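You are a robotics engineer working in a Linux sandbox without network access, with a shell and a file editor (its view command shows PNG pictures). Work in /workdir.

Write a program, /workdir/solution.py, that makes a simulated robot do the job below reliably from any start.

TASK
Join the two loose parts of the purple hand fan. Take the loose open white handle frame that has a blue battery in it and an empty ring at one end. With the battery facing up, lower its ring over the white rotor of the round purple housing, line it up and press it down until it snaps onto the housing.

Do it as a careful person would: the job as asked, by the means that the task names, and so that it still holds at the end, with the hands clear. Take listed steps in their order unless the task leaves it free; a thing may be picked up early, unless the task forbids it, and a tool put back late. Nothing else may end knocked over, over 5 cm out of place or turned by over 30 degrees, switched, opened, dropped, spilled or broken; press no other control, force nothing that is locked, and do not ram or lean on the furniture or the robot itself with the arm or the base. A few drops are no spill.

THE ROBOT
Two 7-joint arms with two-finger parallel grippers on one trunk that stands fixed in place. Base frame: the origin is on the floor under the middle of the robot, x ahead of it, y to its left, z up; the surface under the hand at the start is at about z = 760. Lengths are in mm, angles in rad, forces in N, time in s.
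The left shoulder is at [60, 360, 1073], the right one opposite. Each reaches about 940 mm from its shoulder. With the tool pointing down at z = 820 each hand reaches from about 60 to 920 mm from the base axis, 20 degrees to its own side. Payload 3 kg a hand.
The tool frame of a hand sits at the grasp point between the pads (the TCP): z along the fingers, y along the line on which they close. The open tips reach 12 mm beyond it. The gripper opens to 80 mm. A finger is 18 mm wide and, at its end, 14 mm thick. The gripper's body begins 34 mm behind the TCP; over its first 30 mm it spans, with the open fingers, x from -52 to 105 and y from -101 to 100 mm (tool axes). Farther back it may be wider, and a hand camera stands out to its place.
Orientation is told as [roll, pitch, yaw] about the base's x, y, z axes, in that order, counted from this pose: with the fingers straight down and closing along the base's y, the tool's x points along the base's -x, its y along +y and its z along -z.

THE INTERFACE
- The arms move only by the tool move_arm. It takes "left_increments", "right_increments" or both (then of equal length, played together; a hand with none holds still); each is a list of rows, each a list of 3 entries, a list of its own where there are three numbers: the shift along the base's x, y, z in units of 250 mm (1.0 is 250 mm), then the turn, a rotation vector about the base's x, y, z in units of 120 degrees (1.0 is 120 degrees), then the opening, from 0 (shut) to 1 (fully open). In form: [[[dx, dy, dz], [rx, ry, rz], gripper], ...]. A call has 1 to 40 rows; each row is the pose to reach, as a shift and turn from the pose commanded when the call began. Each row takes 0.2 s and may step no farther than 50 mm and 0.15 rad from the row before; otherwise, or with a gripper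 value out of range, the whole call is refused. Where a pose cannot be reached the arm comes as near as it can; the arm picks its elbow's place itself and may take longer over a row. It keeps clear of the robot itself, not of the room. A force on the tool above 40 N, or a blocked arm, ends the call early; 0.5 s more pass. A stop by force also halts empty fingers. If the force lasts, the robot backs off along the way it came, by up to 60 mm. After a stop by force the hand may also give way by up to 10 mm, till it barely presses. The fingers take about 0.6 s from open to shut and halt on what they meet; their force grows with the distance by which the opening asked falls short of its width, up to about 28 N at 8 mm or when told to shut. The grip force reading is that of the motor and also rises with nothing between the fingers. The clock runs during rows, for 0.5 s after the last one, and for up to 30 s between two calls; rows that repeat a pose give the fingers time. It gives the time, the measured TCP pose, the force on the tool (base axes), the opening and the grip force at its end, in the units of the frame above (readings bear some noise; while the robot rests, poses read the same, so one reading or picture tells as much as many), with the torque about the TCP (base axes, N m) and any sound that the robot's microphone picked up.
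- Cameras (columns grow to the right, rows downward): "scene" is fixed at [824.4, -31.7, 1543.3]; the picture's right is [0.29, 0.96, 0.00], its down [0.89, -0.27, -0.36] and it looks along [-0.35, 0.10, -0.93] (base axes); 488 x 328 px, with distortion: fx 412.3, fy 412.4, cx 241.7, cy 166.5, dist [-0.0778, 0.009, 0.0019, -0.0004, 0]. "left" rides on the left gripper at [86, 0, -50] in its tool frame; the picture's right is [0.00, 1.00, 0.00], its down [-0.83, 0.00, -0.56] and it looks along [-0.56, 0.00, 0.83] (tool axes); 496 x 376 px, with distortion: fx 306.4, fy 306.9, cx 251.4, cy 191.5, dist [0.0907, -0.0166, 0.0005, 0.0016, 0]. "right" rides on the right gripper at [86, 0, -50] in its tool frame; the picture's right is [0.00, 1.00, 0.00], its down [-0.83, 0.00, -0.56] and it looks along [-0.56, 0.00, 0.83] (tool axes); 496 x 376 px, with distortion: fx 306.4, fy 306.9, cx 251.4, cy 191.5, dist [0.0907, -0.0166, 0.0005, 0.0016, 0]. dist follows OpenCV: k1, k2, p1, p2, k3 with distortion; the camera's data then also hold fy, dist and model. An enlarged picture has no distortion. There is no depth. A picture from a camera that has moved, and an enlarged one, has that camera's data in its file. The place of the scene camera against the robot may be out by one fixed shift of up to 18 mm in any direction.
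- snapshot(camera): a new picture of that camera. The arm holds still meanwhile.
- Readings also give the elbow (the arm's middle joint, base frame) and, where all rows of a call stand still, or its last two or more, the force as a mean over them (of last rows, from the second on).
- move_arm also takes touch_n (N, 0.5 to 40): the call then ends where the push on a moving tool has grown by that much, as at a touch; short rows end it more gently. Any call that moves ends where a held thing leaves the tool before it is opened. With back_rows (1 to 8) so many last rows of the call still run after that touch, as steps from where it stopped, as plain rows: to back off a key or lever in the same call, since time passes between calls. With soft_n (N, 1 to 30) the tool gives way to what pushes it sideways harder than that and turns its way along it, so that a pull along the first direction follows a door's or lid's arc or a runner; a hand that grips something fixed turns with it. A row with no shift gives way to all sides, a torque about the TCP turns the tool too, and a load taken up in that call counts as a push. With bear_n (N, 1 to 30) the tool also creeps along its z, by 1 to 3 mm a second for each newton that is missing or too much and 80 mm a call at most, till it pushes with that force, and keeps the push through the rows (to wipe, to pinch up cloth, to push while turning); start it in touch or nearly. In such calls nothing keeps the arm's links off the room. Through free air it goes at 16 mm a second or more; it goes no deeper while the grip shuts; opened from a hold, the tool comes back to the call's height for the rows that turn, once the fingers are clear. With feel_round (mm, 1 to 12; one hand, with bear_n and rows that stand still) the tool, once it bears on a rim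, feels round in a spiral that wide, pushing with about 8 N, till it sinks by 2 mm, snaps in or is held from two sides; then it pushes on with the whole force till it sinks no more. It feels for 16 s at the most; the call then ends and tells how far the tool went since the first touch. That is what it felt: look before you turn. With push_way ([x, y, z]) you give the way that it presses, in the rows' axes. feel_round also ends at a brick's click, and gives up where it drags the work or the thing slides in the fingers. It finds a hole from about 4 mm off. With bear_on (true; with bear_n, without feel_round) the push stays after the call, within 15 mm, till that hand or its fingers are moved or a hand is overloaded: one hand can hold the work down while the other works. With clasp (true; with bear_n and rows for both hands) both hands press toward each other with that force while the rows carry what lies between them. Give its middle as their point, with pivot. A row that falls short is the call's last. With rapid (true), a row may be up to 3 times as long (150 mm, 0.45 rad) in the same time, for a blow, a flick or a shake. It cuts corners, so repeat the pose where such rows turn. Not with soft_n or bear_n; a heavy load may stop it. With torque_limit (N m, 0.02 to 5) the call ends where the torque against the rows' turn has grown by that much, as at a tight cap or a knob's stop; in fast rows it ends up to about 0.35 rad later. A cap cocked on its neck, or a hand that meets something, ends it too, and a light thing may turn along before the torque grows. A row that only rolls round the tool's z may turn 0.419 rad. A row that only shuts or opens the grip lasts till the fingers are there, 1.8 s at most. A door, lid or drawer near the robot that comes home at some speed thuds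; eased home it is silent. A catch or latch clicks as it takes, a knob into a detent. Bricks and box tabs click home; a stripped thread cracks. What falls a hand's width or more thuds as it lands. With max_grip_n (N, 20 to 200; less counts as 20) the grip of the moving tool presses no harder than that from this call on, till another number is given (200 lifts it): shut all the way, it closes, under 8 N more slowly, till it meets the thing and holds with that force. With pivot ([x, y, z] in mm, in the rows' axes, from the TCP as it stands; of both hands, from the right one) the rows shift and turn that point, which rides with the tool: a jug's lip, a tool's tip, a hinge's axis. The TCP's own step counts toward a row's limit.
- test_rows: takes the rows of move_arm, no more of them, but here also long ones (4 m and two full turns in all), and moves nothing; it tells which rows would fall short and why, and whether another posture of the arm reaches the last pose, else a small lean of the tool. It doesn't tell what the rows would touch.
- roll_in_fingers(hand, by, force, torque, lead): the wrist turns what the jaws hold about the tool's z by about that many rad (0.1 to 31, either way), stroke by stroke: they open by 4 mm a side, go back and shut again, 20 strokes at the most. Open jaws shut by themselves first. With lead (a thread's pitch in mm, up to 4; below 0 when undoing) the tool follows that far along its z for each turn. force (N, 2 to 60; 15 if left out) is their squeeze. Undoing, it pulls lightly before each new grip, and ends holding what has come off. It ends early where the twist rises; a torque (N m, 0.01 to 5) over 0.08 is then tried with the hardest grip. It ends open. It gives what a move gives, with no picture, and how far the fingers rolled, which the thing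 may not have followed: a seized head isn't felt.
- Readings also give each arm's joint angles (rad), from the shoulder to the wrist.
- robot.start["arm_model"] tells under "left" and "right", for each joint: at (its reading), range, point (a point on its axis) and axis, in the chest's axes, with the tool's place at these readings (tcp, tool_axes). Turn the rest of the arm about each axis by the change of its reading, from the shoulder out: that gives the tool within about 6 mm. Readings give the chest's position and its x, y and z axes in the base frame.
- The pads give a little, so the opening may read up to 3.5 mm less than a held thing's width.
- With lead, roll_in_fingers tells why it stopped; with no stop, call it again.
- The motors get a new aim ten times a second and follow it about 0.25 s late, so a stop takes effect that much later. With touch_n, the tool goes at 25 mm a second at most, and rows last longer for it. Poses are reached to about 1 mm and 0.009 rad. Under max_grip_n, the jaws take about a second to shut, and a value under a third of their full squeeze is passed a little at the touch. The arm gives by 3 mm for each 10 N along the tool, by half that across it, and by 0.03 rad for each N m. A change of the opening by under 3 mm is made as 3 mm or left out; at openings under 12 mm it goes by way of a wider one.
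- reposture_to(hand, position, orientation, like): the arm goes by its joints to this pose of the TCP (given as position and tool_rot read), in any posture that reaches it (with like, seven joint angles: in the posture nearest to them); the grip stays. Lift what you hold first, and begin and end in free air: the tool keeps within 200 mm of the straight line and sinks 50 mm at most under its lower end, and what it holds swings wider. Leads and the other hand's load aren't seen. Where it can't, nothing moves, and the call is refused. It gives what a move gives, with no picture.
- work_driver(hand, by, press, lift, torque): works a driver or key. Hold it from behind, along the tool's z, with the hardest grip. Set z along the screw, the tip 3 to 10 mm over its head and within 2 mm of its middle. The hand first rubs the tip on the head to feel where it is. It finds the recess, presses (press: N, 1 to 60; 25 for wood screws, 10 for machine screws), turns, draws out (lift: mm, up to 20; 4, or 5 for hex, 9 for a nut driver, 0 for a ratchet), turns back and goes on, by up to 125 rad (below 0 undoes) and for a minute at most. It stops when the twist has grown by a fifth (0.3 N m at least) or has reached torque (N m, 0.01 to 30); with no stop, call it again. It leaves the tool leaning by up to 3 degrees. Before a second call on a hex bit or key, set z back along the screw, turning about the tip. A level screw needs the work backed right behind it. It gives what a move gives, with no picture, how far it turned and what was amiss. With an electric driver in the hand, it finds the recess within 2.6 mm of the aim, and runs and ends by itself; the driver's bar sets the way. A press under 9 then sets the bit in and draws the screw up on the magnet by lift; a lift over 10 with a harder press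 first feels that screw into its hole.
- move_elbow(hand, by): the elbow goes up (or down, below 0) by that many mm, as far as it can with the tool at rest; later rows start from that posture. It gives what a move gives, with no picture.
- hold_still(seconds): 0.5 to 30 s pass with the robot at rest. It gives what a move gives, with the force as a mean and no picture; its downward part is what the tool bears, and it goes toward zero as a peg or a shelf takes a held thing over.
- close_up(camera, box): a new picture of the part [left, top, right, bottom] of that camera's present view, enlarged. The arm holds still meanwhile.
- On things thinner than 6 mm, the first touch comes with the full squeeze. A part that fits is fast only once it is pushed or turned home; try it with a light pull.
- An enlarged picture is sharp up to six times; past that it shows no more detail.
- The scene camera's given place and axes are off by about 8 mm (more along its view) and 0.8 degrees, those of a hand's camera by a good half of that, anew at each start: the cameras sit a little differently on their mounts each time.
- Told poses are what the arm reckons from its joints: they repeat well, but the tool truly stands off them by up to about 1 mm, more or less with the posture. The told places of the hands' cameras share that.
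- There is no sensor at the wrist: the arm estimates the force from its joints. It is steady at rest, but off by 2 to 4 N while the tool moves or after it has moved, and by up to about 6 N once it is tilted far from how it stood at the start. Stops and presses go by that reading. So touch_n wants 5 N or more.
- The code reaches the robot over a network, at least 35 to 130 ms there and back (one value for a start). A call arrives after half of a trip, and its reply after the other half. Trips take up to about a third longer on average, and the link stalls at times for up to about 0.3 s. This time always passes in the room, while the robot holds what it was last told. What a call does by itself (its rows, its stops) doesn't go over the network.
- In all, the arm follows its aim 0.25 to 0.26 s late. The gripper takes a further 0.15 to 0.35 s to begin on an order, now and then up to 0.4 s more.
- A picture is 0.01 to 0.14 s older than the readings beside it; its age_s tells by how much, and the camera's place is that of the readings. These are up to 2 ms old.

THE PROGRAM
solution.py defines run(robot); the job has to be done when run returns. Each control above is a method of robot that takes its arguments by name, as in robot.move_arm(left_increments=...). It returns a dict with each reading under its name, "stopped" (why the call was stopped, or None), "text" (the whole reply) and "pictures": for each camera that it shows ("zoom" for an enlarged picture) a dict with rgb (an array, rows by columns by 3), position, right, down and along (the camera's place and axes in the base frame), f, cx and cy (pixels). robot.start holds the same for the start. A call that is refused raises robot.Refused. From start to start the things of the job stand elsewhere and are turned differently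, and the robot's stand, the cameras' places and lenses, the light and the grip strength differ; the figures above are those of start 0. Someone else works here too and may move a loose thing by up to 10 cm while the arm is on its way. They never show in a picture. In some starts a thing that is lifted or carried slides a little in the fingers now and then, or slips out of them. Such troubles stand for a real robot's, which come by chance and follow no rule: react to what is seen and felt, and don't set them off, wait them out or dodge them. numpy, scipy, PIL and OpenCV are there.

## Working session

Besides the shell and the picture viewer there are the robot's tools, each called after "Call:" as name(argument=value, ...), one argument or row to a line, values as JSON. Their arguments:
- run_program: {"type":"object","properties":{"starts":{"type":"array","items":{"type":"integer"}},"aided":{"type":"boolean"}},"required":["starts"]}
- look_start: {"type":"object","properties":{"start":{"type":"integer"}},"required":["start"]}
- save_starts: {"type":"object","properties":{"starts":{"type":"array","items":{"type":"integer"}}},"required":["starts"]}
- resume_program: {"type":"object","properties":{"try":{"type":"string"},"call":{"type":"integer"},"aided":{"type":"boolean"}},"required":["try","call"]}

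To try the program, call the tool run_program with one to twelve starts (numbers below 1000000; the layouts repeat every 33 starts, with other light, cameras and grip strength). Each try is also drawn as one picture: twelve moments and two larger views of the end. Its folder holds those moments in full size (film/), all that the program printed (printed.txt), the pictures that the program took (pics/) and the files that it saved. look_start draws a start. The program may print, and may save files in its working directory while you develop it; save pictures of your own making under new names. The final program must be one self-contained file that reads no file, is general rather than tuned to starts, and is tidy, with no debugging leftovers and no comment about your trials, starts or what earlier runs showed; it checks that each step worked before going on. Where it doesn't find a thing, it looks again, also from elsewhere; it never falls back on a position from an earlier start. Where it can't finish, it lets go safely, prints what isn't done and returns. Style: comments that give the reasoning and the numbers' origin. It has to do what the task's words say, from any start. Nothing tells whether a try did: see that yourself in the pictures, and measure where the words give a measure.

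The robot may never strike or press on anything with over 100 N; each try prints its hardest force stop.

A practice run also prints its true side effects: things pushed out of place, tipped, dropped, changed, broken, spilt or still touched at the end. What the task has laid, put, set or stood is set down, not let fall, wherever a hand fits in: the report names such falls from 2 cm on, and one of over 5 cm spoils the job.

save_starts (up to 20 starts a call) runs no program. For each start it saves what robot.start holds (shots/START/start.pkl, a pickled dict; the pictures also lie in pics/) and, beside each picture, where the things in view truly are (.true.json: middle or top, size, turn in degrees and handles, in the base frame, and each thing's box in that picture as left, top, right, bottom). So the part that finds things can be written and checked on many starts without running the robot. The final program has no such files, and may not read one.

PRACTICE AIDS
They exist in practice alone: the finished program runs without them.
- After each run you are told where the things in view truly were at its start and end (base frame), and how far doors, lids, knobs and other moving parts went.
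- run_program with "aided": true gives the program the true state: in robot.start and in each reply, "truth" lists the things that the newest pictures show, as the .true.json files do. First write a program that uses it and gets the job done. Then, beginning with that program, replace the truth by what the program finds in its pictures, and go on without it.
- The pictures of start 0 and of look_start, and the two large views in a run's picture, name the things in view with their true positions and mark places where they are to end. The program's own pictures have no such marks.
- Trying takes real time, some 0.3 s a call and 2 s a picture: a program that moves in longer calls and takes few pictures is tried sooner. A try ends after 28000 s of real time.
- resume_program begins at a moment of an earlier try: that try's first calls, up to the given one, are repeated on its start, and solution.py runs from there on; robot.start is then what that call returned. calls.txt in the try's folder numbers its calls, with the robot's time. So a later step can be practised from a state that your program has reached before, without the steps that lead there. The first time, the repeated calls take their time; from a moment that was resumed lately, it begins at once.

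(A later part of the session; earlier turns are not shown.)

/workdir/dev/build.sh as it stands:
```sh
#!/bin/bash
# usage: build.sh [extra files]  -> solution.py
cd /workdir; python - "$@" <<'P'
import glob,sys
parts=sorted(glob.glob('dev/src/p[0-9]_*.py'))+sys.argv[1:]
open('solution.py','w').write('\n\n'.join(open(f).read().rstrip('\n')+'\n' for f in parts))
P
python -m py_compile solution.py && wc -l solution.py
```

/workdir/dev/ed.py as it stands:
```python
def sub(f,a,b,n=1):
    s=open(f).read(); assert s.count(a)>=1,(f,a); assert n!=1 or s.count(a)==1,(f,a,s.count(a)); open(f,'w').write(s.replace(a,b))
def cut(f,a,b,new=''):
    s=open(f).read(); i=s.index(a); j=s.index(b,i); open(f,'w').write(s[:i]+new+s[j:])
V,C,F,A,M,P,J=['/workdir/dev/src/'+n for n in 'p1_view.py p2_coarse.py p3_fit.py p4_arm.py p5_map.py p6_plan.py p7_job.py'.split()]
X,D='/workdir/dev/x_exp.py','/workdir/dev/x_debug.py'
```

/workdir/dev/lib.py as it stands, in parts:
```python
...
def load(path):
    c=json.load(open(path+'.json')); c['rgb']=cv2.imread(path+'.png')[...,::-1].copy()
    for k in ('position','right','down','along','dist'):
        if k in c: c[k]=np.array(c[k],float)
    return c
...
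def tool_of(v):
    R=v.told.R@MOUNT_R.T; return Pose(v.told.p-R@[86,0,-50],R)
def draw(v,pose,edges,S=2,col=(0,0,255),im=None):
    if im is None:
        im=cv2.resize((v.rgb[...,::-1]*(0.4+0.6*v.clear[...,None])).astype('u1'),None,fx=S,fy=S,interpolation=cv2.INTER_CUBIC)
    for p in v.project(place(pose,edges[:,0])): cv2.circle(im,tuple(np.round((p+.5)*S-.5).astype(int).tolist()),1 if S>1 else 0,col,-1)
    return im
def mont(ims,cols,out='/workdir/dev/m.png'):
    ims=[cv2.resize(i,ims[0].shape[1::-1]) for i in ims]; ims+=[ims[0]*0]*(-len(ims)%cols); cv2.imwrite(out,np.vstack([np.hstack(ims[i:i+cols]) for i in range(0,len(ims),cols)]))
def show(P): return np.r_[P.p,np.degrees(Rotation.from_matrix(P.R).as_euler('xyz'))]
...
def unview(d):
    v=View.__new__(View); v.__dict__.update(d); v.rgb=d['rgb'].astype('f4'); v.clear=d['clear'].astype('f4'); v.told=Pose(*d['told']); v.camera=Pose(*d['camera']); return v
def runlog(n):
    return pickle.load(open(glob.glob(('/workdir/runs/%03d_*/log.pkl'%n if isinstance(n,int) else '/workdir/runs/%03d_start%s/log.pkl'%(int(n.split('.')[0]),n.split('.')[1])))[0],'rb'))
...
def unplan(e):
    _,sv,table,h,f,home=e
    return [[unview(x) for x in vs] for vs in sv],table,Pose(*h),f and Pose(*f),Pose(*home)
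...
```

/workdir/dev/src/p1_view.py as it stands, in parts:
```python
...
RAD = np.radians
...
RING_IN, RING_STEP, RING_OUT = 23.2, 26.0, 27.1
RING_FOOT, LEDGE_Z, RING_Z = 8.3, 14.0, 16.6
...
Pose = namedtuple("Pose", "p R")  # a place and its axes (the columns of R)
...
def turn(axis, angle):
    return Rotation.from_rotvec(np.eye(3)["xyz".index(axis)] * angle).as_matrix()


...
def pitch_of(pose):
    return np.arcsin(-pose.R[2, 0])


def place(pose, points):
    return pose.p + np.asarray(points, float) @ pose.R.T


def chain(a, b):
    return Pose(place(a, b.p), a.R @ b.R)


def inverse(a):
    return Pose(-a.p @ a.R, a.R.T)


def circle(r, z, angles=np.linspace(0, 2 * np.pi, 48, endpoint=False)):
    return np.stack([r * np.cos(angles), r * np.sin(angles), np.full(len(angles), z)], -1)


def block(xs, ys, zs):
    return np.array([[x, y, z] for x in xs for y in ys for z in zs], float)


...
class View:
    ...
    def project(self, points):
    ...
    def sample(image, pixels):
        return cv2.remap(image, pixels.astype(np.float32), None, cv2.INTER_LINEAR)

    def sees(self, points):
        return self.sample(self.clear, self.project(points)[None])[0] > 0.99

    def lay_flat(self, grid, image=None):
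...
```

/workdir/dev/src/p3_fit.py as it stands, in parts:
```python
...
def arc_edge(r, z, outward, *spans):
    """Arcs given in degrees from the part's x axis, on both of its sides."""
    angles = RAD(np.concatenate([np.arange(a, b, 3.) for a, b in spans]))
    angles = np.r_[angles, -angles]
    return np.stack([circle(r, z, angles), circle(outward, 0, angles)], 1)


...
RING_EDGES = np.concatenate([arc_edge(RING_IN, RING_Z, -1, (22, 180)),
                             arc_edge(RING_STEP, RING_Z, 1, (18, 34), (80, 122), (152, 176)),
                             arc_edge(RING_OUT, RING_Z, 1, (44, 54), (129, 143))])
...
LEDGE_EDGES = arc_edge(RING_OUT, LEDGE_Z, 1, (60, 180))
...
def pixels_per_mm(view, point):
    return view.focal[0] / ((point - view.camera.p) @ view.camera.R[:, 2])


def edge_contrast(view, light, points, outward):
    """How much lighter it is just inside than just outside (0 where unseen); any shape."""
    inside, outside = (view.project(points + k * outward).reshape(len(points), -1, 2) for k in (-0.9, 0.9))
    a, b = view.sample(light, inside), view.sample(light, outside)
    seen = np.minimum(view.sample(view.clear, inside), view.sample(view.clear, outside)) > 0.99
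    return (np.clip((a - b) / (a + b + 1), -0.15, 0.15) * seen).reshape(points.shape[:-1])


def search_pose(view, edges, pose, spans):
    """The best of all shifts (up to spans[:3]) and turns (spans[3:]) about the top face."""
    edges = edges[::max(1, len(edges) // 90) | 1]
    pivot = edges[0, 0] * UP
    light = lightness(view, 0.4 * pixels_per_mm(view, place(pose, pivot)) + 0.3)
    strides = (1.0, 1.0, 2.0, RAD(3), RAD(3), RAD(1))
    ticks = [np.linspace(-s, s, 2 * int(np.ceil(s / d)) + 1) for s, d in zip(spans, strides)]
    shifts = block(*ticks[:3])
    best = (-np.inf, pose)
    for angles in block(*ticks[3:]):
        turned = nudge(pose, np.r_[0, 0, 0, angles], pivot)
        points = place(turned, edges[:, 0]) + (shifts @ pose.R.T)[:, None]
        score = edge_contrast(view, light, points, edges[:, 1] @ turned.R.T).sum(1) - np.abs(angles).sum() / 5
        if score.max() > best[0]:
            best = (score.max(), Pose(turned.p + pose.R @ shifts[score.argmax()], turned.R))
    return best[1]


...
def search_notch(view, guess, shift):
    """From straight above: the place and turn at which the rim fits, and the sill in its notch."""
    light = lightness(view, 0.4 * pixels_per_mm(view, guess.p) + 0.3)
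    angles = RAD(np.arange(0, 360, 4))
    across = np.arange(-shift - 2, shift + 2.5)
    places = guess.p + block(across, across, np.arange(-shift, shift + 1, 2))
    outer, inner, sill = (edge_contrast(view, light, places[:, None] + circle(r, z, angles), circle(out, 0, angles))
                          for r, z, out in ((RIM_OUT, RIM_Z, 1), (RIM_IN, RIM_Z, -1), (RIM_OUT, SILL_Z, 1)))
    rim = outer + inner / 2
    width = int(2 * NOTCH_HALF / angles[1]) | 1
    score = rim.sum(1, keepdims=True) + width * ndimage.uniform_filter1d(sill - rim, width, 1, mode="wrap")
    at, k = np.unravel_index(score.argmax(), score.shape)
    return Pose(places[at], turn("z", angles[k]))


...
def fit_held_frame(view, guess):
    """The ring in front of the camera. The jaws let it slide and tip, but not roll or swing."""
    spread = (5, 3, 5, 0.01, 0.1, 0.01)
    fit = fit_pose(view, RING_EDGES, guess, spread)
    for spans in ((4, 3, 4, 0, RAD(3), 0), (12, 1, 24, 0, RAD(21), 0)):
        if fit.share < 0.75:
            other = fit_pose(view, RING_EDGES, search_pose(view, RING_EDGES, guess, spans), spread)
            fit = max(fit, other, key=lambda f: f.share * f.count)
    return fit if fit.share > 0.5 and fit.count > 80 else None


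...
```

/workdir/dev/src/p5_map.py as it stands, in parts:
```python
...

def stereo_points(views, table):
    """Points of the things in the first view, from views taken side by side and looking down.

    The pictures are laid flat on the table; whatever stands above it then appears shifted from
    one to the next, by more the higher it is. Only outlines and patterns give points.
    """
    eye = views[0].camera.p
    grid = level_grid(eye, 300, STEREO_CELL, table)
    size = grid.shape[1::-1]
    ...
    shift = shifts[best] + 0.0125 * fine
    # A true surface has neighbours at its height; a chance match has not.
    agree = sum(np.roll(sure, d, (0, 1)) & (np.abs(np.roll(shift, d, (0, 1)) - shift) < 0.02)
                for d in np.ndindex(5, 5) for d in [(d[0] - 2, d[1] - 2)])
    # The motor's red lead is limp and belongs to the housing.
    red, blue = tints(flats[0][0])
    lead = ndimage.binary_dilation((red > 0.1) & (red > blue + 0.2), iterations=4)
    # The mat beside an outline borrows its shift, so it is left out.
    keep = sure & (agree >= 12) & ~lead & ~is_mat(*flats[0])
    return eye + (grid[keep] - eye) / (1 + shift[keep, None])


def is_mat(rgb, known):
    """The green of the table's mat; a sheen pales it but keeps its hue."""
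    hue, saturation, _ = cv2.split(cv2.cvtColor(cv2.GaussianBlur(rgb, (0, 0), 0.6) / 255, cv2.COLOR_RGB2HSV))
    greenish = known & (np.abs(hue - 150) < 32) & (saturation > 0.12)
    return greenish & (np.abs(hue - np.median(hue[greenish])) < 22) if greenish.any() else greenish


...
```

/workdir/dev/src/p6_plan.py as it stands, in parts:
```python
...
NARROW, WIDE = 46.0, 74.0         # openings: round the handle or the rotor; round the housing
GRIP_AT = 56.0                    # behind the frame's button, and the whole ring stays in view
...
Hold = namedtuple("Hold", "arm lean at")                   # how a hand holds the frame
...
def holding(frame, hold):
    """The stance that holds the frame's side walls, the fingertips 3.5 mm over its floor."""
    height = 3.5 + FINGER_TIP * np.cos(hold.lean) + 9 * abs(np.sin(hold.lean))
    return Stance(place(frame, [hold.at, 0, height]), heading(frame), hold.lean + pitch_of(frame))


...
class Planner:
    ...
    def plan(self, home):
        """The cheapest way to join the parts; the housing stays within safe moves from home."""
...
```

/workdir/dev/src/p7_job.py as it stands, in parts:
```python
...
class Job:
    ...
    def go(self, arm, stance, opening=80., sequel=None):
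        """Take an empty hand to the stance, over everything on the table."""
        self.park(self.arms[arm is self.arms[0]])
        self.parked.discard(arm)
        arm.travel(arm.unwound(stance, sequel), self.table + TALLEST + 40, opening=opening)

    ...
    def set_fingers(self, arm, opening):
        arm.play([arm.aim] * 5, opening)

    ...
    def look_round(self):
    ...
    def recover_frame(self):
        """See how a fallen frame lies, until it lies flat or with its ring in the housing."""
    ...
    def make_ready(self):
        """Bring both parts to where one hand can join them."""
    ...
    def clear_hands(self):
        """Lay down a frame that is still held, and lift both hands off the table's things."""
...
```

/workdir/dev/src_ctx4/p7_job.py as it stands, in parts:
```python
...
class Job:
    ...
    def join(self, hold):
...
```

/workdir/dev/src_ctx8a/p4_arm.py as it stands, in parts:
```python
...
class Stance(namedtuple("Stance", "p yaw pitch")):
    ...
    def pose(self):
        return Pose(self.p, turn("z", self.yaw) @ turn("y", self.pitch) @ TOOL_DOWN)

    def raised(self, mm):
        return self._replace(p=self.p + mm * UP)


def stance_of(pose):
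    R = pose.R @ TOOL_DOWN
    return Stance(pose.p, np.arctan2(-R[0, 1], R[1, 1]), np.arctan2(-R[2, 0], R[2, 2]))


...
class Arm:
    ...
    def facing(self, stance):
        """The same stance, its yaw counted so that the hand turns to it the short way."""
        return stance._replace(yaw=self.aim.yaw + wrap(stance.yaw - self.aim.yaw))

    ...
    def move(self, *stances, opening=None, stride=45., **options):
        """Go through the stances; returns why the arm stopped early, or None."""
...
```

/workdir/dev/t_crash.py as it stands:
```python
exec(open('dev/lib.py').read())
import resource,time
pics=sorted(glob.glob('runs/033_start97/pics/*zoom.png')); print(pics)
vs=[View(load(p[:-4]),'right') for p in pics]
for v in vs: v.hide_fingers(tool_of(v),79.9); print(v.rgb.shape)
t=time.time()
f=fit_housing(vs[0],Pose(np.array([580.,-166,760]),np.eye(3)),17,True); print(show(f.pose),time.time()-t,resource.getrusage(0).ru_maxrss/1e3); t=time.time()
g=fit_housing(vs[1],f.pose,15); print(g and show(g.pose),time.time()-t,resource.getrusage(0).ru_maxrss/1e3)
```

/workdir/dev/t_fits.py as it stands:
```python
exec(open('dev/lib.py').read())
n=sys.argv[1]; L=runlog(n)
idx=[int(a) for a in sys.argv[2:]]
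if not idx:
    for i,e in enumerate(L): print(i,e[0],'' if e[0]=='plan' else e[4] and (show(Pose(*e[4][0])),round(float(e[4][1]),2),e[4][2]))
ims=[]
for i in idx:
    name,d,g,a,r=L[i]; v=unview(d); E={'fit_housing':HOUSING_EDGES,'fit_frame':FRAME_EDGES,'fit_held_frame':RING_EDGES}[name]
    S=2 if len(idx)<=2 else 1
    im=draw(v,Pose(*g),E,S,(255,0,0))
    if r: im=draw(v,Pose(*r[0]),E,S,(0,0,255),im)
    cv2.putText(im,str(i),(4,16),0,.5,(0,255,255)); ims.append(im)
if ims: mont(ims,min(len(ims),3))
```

```bash
cd /workdir; python - <<'E'
exec(open('dev/ed.py').read())
cut(F,'def edge_contrast(','def search_pose(','''def edge_contrast(view, light, places, points, outward):
    """With the points set at each of the places: how much lighter it is just inside than outside."""
    def read(some):
        inside, outside = (view.project(some[:, None] + points + k * outward) for k in (-0.9, 0.9))
        a, b = view.sample(light, inside), view.sample(light, outside)
        seen = np.minimum(view.sample(view.clear, inside), view.sample(view.clear, outside)) > 0.99
        return np.clip((a - b) / (a + b + 1), -0.15, 0.15) * seen
    return np.concatenate([read(places[k:k + 200]) for k in range(0, len(places), 200)])     # to spare memory


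''')
sub(F,'''    shifts = block(*ticks[:3])
''','''    shifts = block(*ticks[:3]) @ pose.R.T
''')
sub(F,'''        points = place(turned, edges[:, 0]) + (shifts @ pose.R.T)[:, None]
        score = edge_contrast(view, light, points, edges[:, 1] @ turned.R.T).sum(1) - np.abs(angles).sum() / 5
''','''        contrast = edge_contrast(view, light, shifts, place(turned, edges[:, 0]), edges[:, 1] @ turned.R.T)
        score = contrast.sum(1) - np.abs(angles).sum() / 5
''')
sub(F,'Pose(turned.p + pose.R @ shifts[score.argmax()], turned.R)','Pose(turned.p + shifts[score.argmax()], turned.R)')
sub(F,'edge_contrast(view, light, places[:, None] + circle(r, z, angles), circle(out, 0, angles))','edge_contrast(view, light, places, circle(r, z, angles), circle(out, 0, angles))')
E
python dev/t_crash.py
cat > dev/x_grip.py <<'E'
def run(robot):
    job = Job(robot)
    def tr(rep):
        c=[t for t in rep.get('truth') or [] if t['name']=='handle frame' and np.linalg.norm(np.array(t['centre'][:2])-place(job.frame,[51.5,0,0])[:2])<70]
        return c and c[0]
    for _ in range(4):
        try:
            if job.astray: job.recover_frame()
            job.look_round(); job.make_ready(); break
        except Trouble as t:
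            print(t); job.clear_hands()
    arm=job.plan.hold.arm; home=job.frame
    job.go(arm,holding(job.frame,job.plan.hold).raised(70))
    for k in range(24):
        lean,deep=[(-17,0),(-17,2.5),(0,0),(-17,0),(-17,2.5),(0,2.5)][k%6]
        t=tr(robot.snapshot(camera=arm.side)) or tr(robot.snapshot(camera='scene'))
        if not t or t['tilt']>3: print('lost',t); break
        R=turn('z',RAD(t['yaw']-90)); job.frame=Pose(np.r_[t['centre'][:2],job.table]-R@[51.5,0,0],R)
        hold=Hold(arm,RAD(lean),GRIP_AT); g=arm.facing(holding(job.frame,hold)).raised(-deep)
        arm.move(g.raised(30),opening=NARROW); s=arm.move(g,stride=6,touch_n=8); F=arm.read('ft_force')
        job.set_fingers(arm,0.); gap=arm.read('finger_gap'); gf=arm.read('grasp_force')
        down=arm.facing(holding(home,hold)).raised(-deep)
        stop=arm.move(g.raised(18),g.raised(18)._replace(p=g.p+[-70,0,18]),down.raised(18),stride=14)
        t=tr(robot.snapshot(camera=arm.side))
        print(k,lean,deep,s and 'touch',F,'gap',gap,gf,'->',stop and stop[:18],t and (t['centre'][2],t['tilt']),arm.read('finger_gap'),flush=True)
        if not stop: arm.move(down,stride=3,touch_n=12)
        job.set_fingers(arm,NARROW); arm.move(arm.aim.raised(45),stride=10)
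E
dev/build.sh dev/x_grip.py
```

```text
['runs/033_start97/pics/011_zoom.png', 'runs/033_start97/pics/014_zoom.png']
(375, 496, 3)
(375, 496, 3)
[ 581.51 -164.27  756.72   -0.      0.    -31.66] 3.487215042114258 152.648
[ 578.8  -163.55  757.8    -0.01   -0.02  -31.66] 1.049978494644165 152.648
1706 solution.py
```

Call:
run_program(
  starts=[92,26],
  aided=true,
)

```text
start 92: the program ran to its end; ended at 439 s after 254 calls; force stops 0; side effects: none; picture: runs/034_start92/film.png
truly, at the start (base frame, mm): motor housing middle [851.0, -253.0, 773.0], turned 82.0 degrees; driver lever middle [448.0, -514.0, 802.0], turned to -0.0 degrees (shut 0.0, open 7.0); electric screwdriver middle [440.0, -510.0, 778.0], turned -116.0 degrees; battery cell middle [768.0, 38.0, 772.0], turned -135.0 degrees; square hanging loop middle [629.0, -226.0, 761.0], turned 159.0 degrees; screw tray middle [670.0, -408.0, 773.0], turned -129.0 degrees; driver bit middle [539.0, -559.0, 778.0], turned to 0.0 degrees (shut 0.0, open 360.0); handle frame middle [793.0, 14.0, 771.0], turned -135.0 degrees; fan button middle [790.0, -8.0, 768.0], slid to -0.0 (shut 0.0, open 1.0); screw tray middle [745.0, -360.0, 773.0], turned -131.0 degrees; long carton flap middle [699.0, 371.0, 648.0], turned to 215.6 degrees (shut 0.0, open 180.0); rear shell middle [299.0, -615.0, 793.0], turned -131.0 degrees; outer carton flap middle [707.0, 369.0, 622.0], turned to 213.6 degrees (shut 0.0, open 180.0); hand fan middle [338.0, -649.0, 776.0], turned -131.0 degrees
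truly, at the end (base frame, mm): motor housing middle [851.0, -253.0, 773.0], turned 82.0 degrees; handle frame middle [738.0, -117.0, 771.0], turned -134.0 degrees; fan button middle [737.0, -139.0, 768.0], slid to -0.0 (shut 0.0, open 1.0); battery cell middle [713.0, -93.0, 771.0], turned -134.0 degrees; round hanging loop middle [835.0, -112.0, 769.0], turned -115.0 degrees; handle frame middle [914.0, -149.0, 781.0], turned -115.0 degrees; fan rotor middle [851.0, -253.0, 793.0], turned to 0.0 degrees (shut 0.0, open 360.0); rear shell middle [914.0, -149.0, 793.0], turned -115.0 degrees; motor lead middle [892.0, -251.0, 775.0]; cooling plate lead middle [863.0, -283.0, 765.0]; motor plug middle [910.0, -237.0, 763.0], turned 70.0 degrees; cooling plate middle [949.0, -134.0, 762.0], turned -153.0 degrees; cooling plate middle [869.0, -295.0, 762.0], turned 16.0 degrees; fan rotor middle [960.0, -171.0, 796.0], turned to -0.0 degrees (shut 0.0, open 360.0); hand fan middle [962.0, -172.0, 776.0], turned -115.0 degrees; screw tray middle [745.0, -360.0, 773.0], turned -131.0 degrees
truly, parts that move: driver lever turns from 0 (shut) to 7 (open) degrees: -0 at the start, -0 to -0 on the way, -0 at the end; driver bit turns from 0 (shut) to 360 (open) degrees: 0 at the start, 0 to 0 on the way, 0 at the end; fan button slides from 0 (shut) to 1 (open) mm: -0 at the start, -0 to -0 on the way, -0 at the end; long carton flap turns from 0 (shut) to 180 (open) degrees: 215.6 at the start, 215.6 to 215.6 on the way, 215.6 at the end; outer carton flap turns from 0 (shut) to 180 (open) degrees: 213.6 at the start, 213.6 to 213.6 on the way, 213.6 at the end; fan rotor turns from 0 (shut) to 360 (open) degrees: 0 at the start, 0 to 0 on the way, 0 at the end; fan rotor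 turns from 0 (shut) to 360 (open) degrees: -0 at the start, -0 to -0 on the way, -0 at the end; fan rotor turns from 0 (shut) to 360 (open) degrees: 0 at the start, 0 to 0 on the way, 0 at the end
0 -17 0 None [0.0, 0.4, 0.2] gap 33.0 40.9 -> stopped in row 9 ( (771.0, 0) 0.0
1 -17 2.5 None [1.4, 1.2, 0.9] gap 33.2 41.0 -> None (788.0, 5) 33.2
2 0 0 None [0.7, -0.5, -1.3] gap 33.0 41.0 -> None (788.0, 0) 33.0
3 -17 0 None [-1.8, -0.6, 1.6] gap 33.0 40.9 -> None (789.0, 4) 33.0
4 -17 2.5 None [-0.4, 0.0, 1.6] gap 33.0 41.3 -> None (789.0, 0) 33.0
5 0 2.5 None [0.4, 0.1, 0.3] gap 33.0 41.2 -> None (788.0, 0) 33.0
6 -17 0 None [0.1, -1.2, -0.6] gap 33.0 40.8 -> None (789.0, 0) 33.0
7 -17 2.5 None [-0.8, -1.3, -0.4] gap 33.2 41.0 -> stopped in row 8 ( (771.0, 0) 10.6
8 0 0 None [-1.0, -1.3, -0.3] gap 33.0 40.8 -> None (789.0, 0) 33.0
9 -17 0 None [1.7, -1.2, 0.3] gap 33.0 41.2 -> None (788.0, 0) 33.0
10 -17 2.5 None [0.2, -1.0, 0.3] gap 33.0 40.7 -> stopped in row 7 ( (771.0, 0) 0.0
11 0 2.5 None [1.4, -0.1, -0.5] gap 33.0 41.3 -> None (788.0, 4) 33.0
12 -17 0 None [0.8, -0.9, -0.9] gap 33.0 40.9 -> None (788.0, 0) 33.0
13 -17 2.5 None [0.8, 0.0, -0.4] gap 33.2 41.1 -> None (788.0, 2) 33.2
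14 0 0 None [1.3, -1.8, -0.5] gap 33.0 40.9 -> stopped in row 5 ( (771.0, 0) 0.0
15 -17 0 None [1.2, 1.0, -1.1] gap 33.0 41.3 -> None (788.0, 0) 33.0
16 -17 2.5 None [0.1, -1.1, -1.6] gap 33.2 40.9 -> None (789.0, 0) 33.2
17 0 2.5 None [-0.2, -0.9, -0.1] gap 33.0 41.3 -> None (789.0, 0) 33.0
18 -17 0 None [0.3, 1.5, -0.3] gap 33.0 40.8 -> None (789.0, 0) 33.0
19 -17 2.5 None [-0.1, -0.6, 0.0] gap 33.2 41.1 -> None (789.0, 0) 33.2
20 0 0 None [0.6, 0.1, 0.1] gap 33.0 41.7 -> stopped in row 10  (771.0, 0) 0.0
21 -17 0 None [-0.6, -0.5, 0.0] gap 33.0 40.7 -> None (788.0, 0) 33.0
22 -17 2.5 None [-1.7, -0.4, -1.0] gap 33.0 41.0 -> None (788.0, 2) 33.0
23 0 2.5 None [-0.2, -2.3, 0.1] gap 33.0 41.4 -> None (788.0, 0) 33.0

start 26: the program ran to its end; ended at 189 s after 91 calls; force stops 0; side effects: frame on the floor; cell on the floor; picture: runs/034_start26/film.png
truly, at the start (base frame, mm): motor housing middle [851.0, -253.0, 773.0], turned 82.0 degrees; screw tray middle [670.0, -408.0, 773.0], turned -129.0 degrees; small screw middle [515.0, -414.0, 761.0], turned 16.0 degrees; small screw middle [521.0, -438.0, 761.0], turned 36.0 degrees; battery cell middle [768.0, 38.0, 772.0], turned -135.0 degrees; small screw middle [525.0, -444.0, 761.0], turned -123.0 degrees; small screw middle [530.0, -451.0, 761.0], turned 71.0 degrees; small screw middle [537.0, -458.0, 761.0], turned 142.0 degrees; small screw middle [523.0, -453.0, 761.0], turned 50.0 degrees; small screw middle [518.0, -451.0, 761.0], turned -118.0 degrees; small screw middle [538.0, -464.0, 761.0], turned -6.0 degrees; small screw middle [527.0, -463.0, 761.0], turned 150.0 degrees; small screw middle [518.0, -462.0, 761.0], turned 115.0 degrees; small screw middle [524.0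, -472.0, 761.0], turned 126.0 degrees; small screw middle [515.0, -471.0, 761.0], turned -162.0 degrees; driver lever middle [448.0, -514.0, 802.0], turned to -0.0 degrees (shut 0.0, open 7.0)
truly, at the end (base frame, mm): motor housing middle [844.0, -258.0, 773.0], turned 102.0 degrees; round hanging loop middle [835.0, -112.0, 769.0], turned -115.0 degrees; square hanging loop middle [629.0, -226.0, 761.0], turned 159.0 degrees; handle frame middle [914.0, -149.0, 781.0], turned -115.0 degrees; fan rotor middle [844.0, -258.0, 793.0], turned to -0.0 degrees (shut 0.0, open 360.0); rear shell middle [914.0, -149.0, 793.0], turned -115.0 degrees; cooling plate middle [949.0, -134.0, 762.0], turned -153.0 degrees; motor lead middle [885.0, -247.0, 775.0]; motor plug middle [906.0, -235.0, 763.0], turned 60.0 degrees; fan rotor middle [960.0, -171.0, 796.0], turned to -0.0 degrees (shut 0.0, open 360.0); hand fan middle [962.0, -172.0, 776.0], turned -115.0 degrees; cooling plate middle [867.0, -294.0, 762.0], turned 20.0 degrees; screw tray middle [745.0, -360.0, 773.0], turned -131.0 degrees; screw tray middle [670.0, -408.0, 773.0], turned -129.0 degrees; rear shell middle [734.0, 622.0, 663.0], turned 135.0 degrees; rear shell middle [711.0, 671.0, 663.0], turned -45.0 degrees
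truly, parts that move: driver lever turns from 0 (shut) to 7 (open) degrees: -0 at the start, -0 to -0 on the way, -0 at the end; fan rotor turns from 0 (shut) to 360 (open) degrees: 0 at the start, 0 to 0 on the way, 0 at the end; fan rotor turns from 0 (shut) to 360 (open) degrees: -0 at the start, -0 to -0 on the way, -0 at the end; long carton flap turns from 0 (shut) to 180 (open) degrees: 215.6 at the start, 215.6 to 215.6 on the way, 215.6 at the end; fan button slides from 0 (shut) to 1 (open) mm: -0 at the start, -0 to -0 on the way, -0 at the end; fan rotor turns from 0 (shut) to 360 (open) degrees: 0 at the start, 0 to 0 on the way, -0 at the end; driver bit turns from 0 (shut) to 360 (open) degrees: 0 at the start, 0 to 0 on the way, 0 at the end; fan rotor turns from 0 (shut) to 360 (open) degrees: -0 at the start, -0 to -0 on the way, -0 at the end
0 -17 0 None [0.2, 0.1, 0.9] gap 33.0 36.6 -> None (788.0, 0) 33.0
1 -17 2.5 None [-0.2, 0.0, -0.2] gap 33.2 36.3 -> None (788.0, 0) 33.2
2 0 0 None [0.4, -0.6, 1.1] gap 33.0 36.5 -> None (788.0, 0) 33.0
3 -17 0 None [0.6, -0.8, 0.7] gap 33.0 37.1 -> stopped in row 9 ( [] 0.0
lost []
```

```bash
cd /workdir; sed -i 's/HOUSING_EDGES/RIM_EDGES/' dev/t_fits.py; grep learn runs/033_start92/log.txt | tail -1 | cut -c1-200; python - <<'E'
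exec(open('dev/lib.py').read())
L=runlog('33.92')
ims=[]
for i in (38,62):
    e=L[i]; v=unview(e[1]); g=Pose(*e[2]); v.clear[:]=1
    d=(place(g,RING_EDGES[:,0])-v.camera.p)@v.camera.R[:,2]; print(d.min(),d.max(),place(inverse(g),v.camera.p))
    im=draw(v,g,RING_EDGES,2)
    im=draw(v,g,np.concatenate([arc_edge(RING_IN,RING_FOOT,-1,(22,180)),arc_edge(RING_OUT,RING_FOOT,1,(40,180))]),2,(0,255,255),im)
    im=draw(v,g,LEDGE_EDGES,2,(255,0,0),im)
    ims.append(im)
mont(ims,2)
E
```

```text
   learn [743.35 -42.63 760.04   0.     0.     1.15] L [-4.15  1.31 -5.34 -0.04 -0.07  0.  ] R [-3.11 -3.29  9.62 -0.35 -0.06  0.  ] table 760.04
16.523425223857018 56.11227142271209 [-34.98  -2.59  31.62]
18.49305462525636 58.09649338564462 [-36.88  -4.15  32.39]
```

View /workdir/dev/m.png

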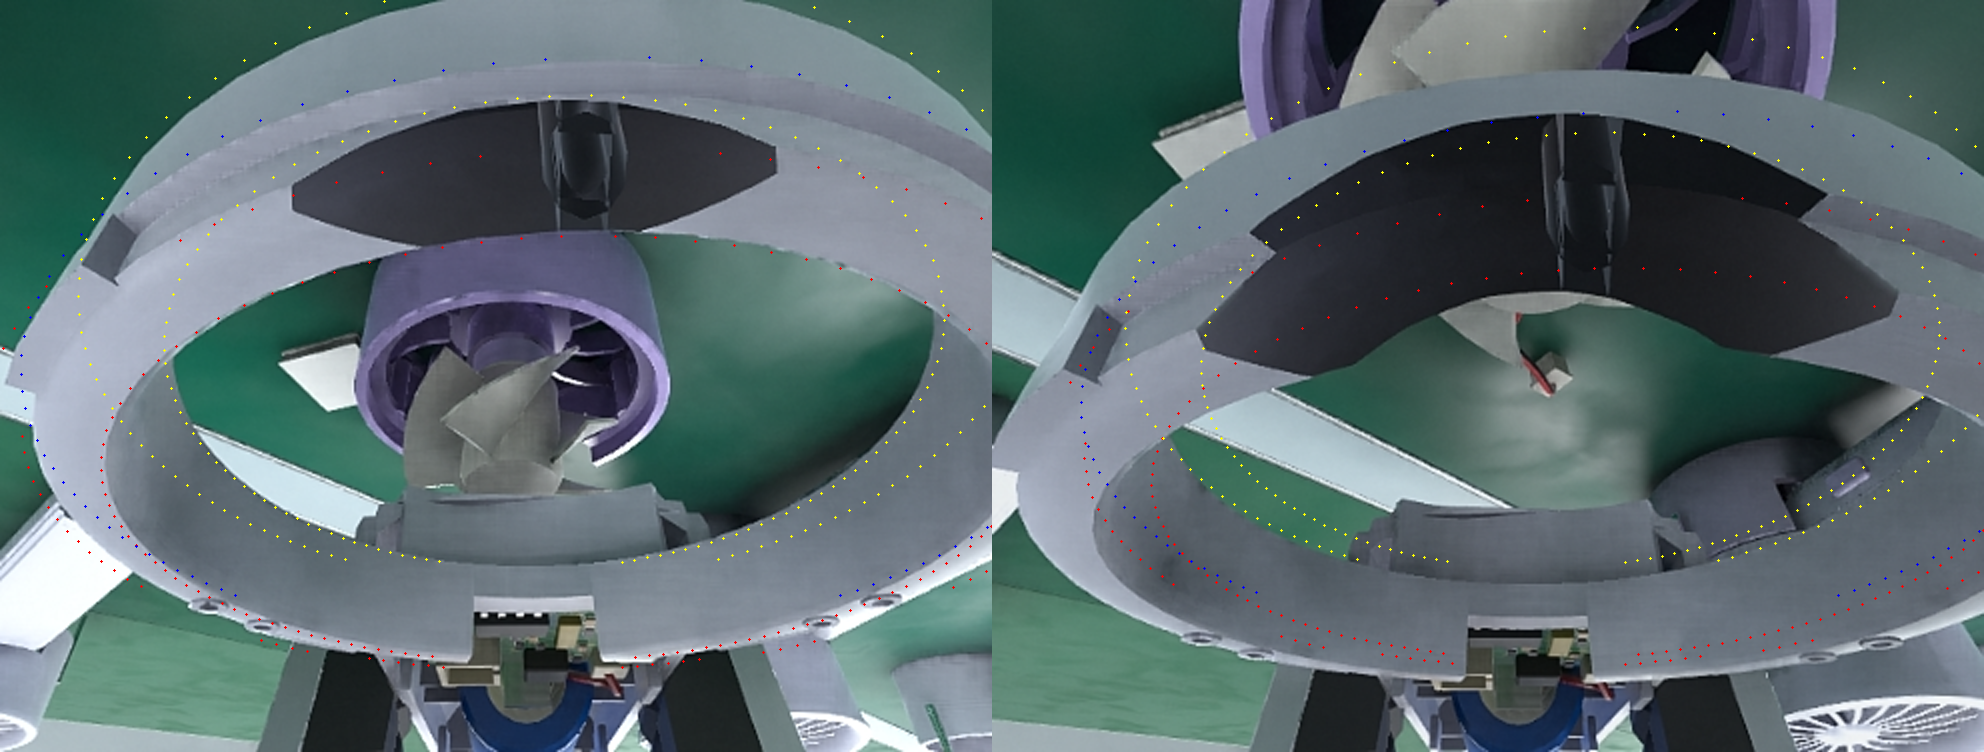

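```bash
cd /workdir; python - <<'E'
exec(open('dev/ed.py').read())
sub(V,'''    def sees(self, points):
        return self.sample(self.clear, self.project(points)[None])[0] > 0.99
''','''    def depth(self, points):
        return (points - self.camera.p) @ self.camera.R[:, 2]

    def sees(self, points):
        """The camera shows nothing that is nearer than about 20 mm."""
        return (self.sample(self.clear, self.project(points)[None])[0] > 0.99) & (self.depth(points) > 21)
''')
sub(F,'view.focal[0] / ((point - view.camera.p) @ view.camera.R[:, 2])','view.focal[0] / view.depth(point)')
sub(F,'''            fit = max(fit, other, key=lambda f: f.share * f.count)
    return fit if fit.share > 0.5 and fit.count > 80 else None''','''            fit = max(fit, other, key=lambda f: f.share * f.count)
    return fit if fit.share > 0.5 and fit.count > 55 else None''')
E
cat > dev/t_held.py <<'E'
exec(open('dev/lib.py').read())
from multiprocessing import Pool
def one(d):
    out=[]
    if not os.path.exists(d+'/log.pkl'): return []
    for i,e in enumerate(pickle.load(open(d+'/log.pkl','rb'))):
        if e[0]!='fit_held_frame': continue
        _,v,g,a,r=e; v=unview(v); v.clear[:]=1; g=Pose(*g)
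        n=fit_held_frame(v,g)
        lean=np.degrees(stance_of(tool_of(v)).pitch-pitch_of(g))
        out.append((os.path.basename(d),i,lean,r and (round(float(r[1]),2),r[2]),n and (round(float(n.share),2),n.count),
           show(chain(inverse(g),n.pose)) if n else None, show(chain(inverse(Pose(*r[0])),n.pose)) if n and r else None))
    return out
ds=[d for a in sys.argv[1:] for d in sorted(glob.glob('/workdir/runs/%s'%a))]
with Pool(2) as p: R=[x for l in p.imap(one,ds) for x in l]
for r in R:
    if r[2]<-12 or r[6] is None or abs(r[6][:3]).max()>0.4 or abs(r[6][4])>1: print(r[0],r[1],round(r[2]),r[3],r[4],'vs guess',r[5],'vs old',r[6])
a=np.array([r[6] for r in R if r[6] is not None]); print(len(a),np.percentile(abs(a),[50,95],axis=0))
E
OMP_NUM_THREADS=1 python dev/t_held.py '033*' '032*' '028*' | cut -c1-175
```

```text
033_start92 14 -21 None None vs guess None vs old None
033_start92 19 -21 None (0.9, 93) vs guess [-0.83 -0.22  0.41  0.04  0.22  0.  ] vs old None
033_start92 35 -17 (0.65, 88) (0.85, 110) vs guess [-0.38 -1.6   1.04 -0.16 -0.1   0.  ] vs old [ 0.1  -0.06 -0.01 -0.04 -0.03  0.  ]
033_start92 38 -17 None (0.8, 98) vs guess [ 0.31 -0.12 -0.41  0.03  0.11  0.  ] vs old None
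033_start92 43 -17 None None vs guess None vs old None
033_start92 62 -17 None (0.8, 118) vs guess [-1.09 -1.22  2.73  0.19  2.65  0.  ] vs old None
033_start98 4 -13 (0.74, 136) (0.78, 180) vs guess [-0.95  0.13  4.73 -0.25  4.85 -0.  ] vs old [-0.13 -0.01 -0.07 -0.02  0.37  0.  ]
033_start98 7 -17 (0.8, 124) (0.75, 178) vs guess [-0.28  0.02  2.93 -0.24  3.93 -0.  ] vs old [-0.04  0.01 -0.02  0.01  0.1   0.  ]
033_start98 9 -21 (0.77, 115) (0.76, 172) vs guess [-0.2  -0.14  0.02 -0.01  0.22  0.  ] vs old [-0.06 -0.   -0.02 -0.    0.15  0.  ]
033_start98 12 -21 (0.79, 117) (0.56, 173) vs guess [ 0.01  0.18  0.13 -0.01  0.11 -0.  ] vs old [ 0.03 -0.01  0.03 -0.04 -0.09  0.  ]
032_start79 11 -13 (0.69, 120) (0.63, 168) vs guess [-1.5   0.58  4.55 -0.14  5.1  -0.  ] vs old [ 0.02  0.    0.01  0.   -0.04 -0.  ]
032_start79 14 -18 (0.73, 117) (0.68, 167) vs guess [ 0.33 -0.25  0.13 -0.03 -0.07 -0.  ] vs old [ 0.03 -0.01  0.02 -0.05 -0.06  0.  ]
032_start79 16 -18 (0.67, 119) (0.66, 167) vs guess [-0.17  0.16 -0.17 -0.04  0.   -0.  ] vs old [ 0.03 -0.    0.   -0.02 -0.03  0.  ]
032_start79 19 -18 (0.63, 119) (0.52, 170) vs guess [-0.05  0.02  0.01 -0.06  0.12 -0.  ] vs old [-0.07 -0.01 -0.04 -0.04  0.18  0.  ]
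032_start79 20 -18 None (0.5, 155) vs guess [-0.5   0.07  5.73 -0.41  5.72 -0.  ] vs old None
032_start86 14 -14 (0.79, 140) (0.78, 180) vs guess [-0.17 -0.05  0.17 -0.25  0.14 -0.  ] vs old [-0.02 -0.01  0.   -0.04  0.03  0.  ]
032_start86 16 -14 (0.8, 139) (0.81, 180) vs guess [ 0.27 -0.15  0.12 -0.1   0.06 -0.  ] vs old [-0.05 -0.02 -0.02 -0.02  0.1   0.  ]
032_start86 18 -14 (0.78, 139) (0.67, 180) vs guess [-0.25  0.27  0.01  0.06  0.24 -0.  ] vs old [-0.06 -0.   -0.03 -0.    0.16 -0.  ]
032_start88 6 -14 (0.77, 136) (0.72, 180) vs guess [ 0.02  0.21 -0.28 -0.13  0.07 -0.  ] vs old [-0.03 -0.03 -0.01 -0.1   0.06  0.  ]
032_start88 8 -14 (0.75, 139) (0.7, 180) vs guess [-0.01 -0.03  0.27 -0.19  0.06 -0.  ] vs old [-0.05 -0.03 -0.02 -0.08  0.1   0.  ]
032_start88 10 -14 (0.7, 141) (0.71, 180) vs guess [-0.47 -0.02 -0.13 -0.07  0.31 -0.  ] vs old [-0.06 -0.02 -0.02 -0.06  0.11  0.  ]
032_start88 12 -14 (0.77, 137) (0.7, 180) vs guess [ 0.34 -0.15 -0.14 -0.05 -0.2  -0.  ] vs old [ 0.04 -0.03 -0.01 -0.11 -0.05  0.  ]
028_start26 23 -17 (0.7, 128) (0.69, 180) vs guess [-1.1  -0.81  5.15  0.32  4.61  0.  ] vs old [ 0.03  0.01 -0.    0.02 -0.02  0.  ]
028_start26 25 -22 (0.69, 125) (0.7, 180) vs guess [-0.1  -0.15 -0.06  0.09 -0.06  0.  ] vs old [ 0.07 -0.    0.01 -0.01 -0.08  0.  ]
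028_start26 27 -22 (0.75, 128) (0.59, 180) vs guess [ 0.06 -0.2   0.05 -0.03  0.42 -0.  ] vs old [-0.16 -0.   -0.09  0.02  0.41  0.  ]
028_start32 4 -13 (0.76, 129) (0.82, 179) vs guess [-1.46  0.47  3.26 -0.4   3.25 -0.  ] vs old [-0.09 -0.01 -0.05 -0.05  0.24  0.  ]
028_start32 7 -16 (0.82, 131) (0.85, 179) vs guess [-0.43 -0.23 -0.24 -0.2   0.36 -0.  ] vs old [-0.07  0.   -0.05  0.01  0.17  0.  ]
028_start32 9 -16 (0.81, 134) (0.85, 180) vs guess [-0.21  0.08 -0.01 -0.09  0.1  -0.  ] vs old [-0.13 -0.   -0.07  0.    0.33  0.  ]
028_start32 12 -16 (0.78, 132) (0.64, 180) vs guess [ 0.07 -0.14  0.25  0.1   0.48 -0.  ] vs old [-0.06 -0.01 -0.04 -0.01  0.17 -0.  ]
86 [[0.01 0.   0.   0.   0.02 0.  ]
 [0.1  0.02 0.05 0.08 0.23 0.  ]]
```

```bash
cd /workdir; cat > dev/t_rail.py <<'E'
exec(open('dev/lib.py').read())
src=open('dev/src/p5_map.py').read()
src=src[src.index('def stereo_points'):src.index('def is_mat')].replace('def stereo_points','def sp').replace("keep = sure & (agree >= 12) & ~lead & ~is_mat(*flats[0])\n    return eye + (grid[keep] - eye) / (1 + shift[keep, None])","return grid,eye,shift,sure & (agree >= 12),is_mat(*flats[0]),flats[0],least,rival")
exec(src)
ims=[]
for n in sys.argv[1:]:
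    a=n.split('.'); E=[e for e in runlog('.'.join(a[:2])) if e[0]=='plan']
    sv,table,h,f,home=unplan(E[int(a[2])])
    for vs in sv[:1]:
        grid,eye,shift,ok,mat,flat,least,rival=sp(vs,table)
        H=(eye[2]-table)*shift/(1+shift)
        deep=ndimage.binary_erosion(mat,iterations=6)
        print(n,'mat heights',np.percentile(H[deep],[25,50,75]),'base',[(v.camera.p-eye).round(1) for v in vs[1:]])
        hm=cv2.applyColorMap(np.clip((H+5)*10,0,255).astype('u1'),cv2.COLORMAP_JET); hm[~ok]//=4
        ims+=[np.vstack([flat[0][...,::-1].astype('u1'),hm])]
mont(ims,4)
E
python dev/t_rail.py 33.91.0 33.91.1 32.80.0 32.80.1
```

```text
33.91.0 mat heights [-292.38   -6.44    2.85] base [array([-41.6, -43.4,   0.5]), array([-43.5,  40.8,   0. ])]
33.91.1 mat heights [-356.89   -7.2     2.73] base [array([-37.7, -47.3,  -0.3]), array([-47.6,  37. ,  -0.1])]
32.80.0 mat heights [-361.58  -15.61    6.04] base [array([-39.7, -45.4,  -0.3]), array([-46. ,  38.7,  -0.7])]
32.80.1 mat heights [-369.51  -11.31    6.35] base [array([-35.4, -47.9,  -0.5]), array([-48.1,  35.5,  -0.3])]
```

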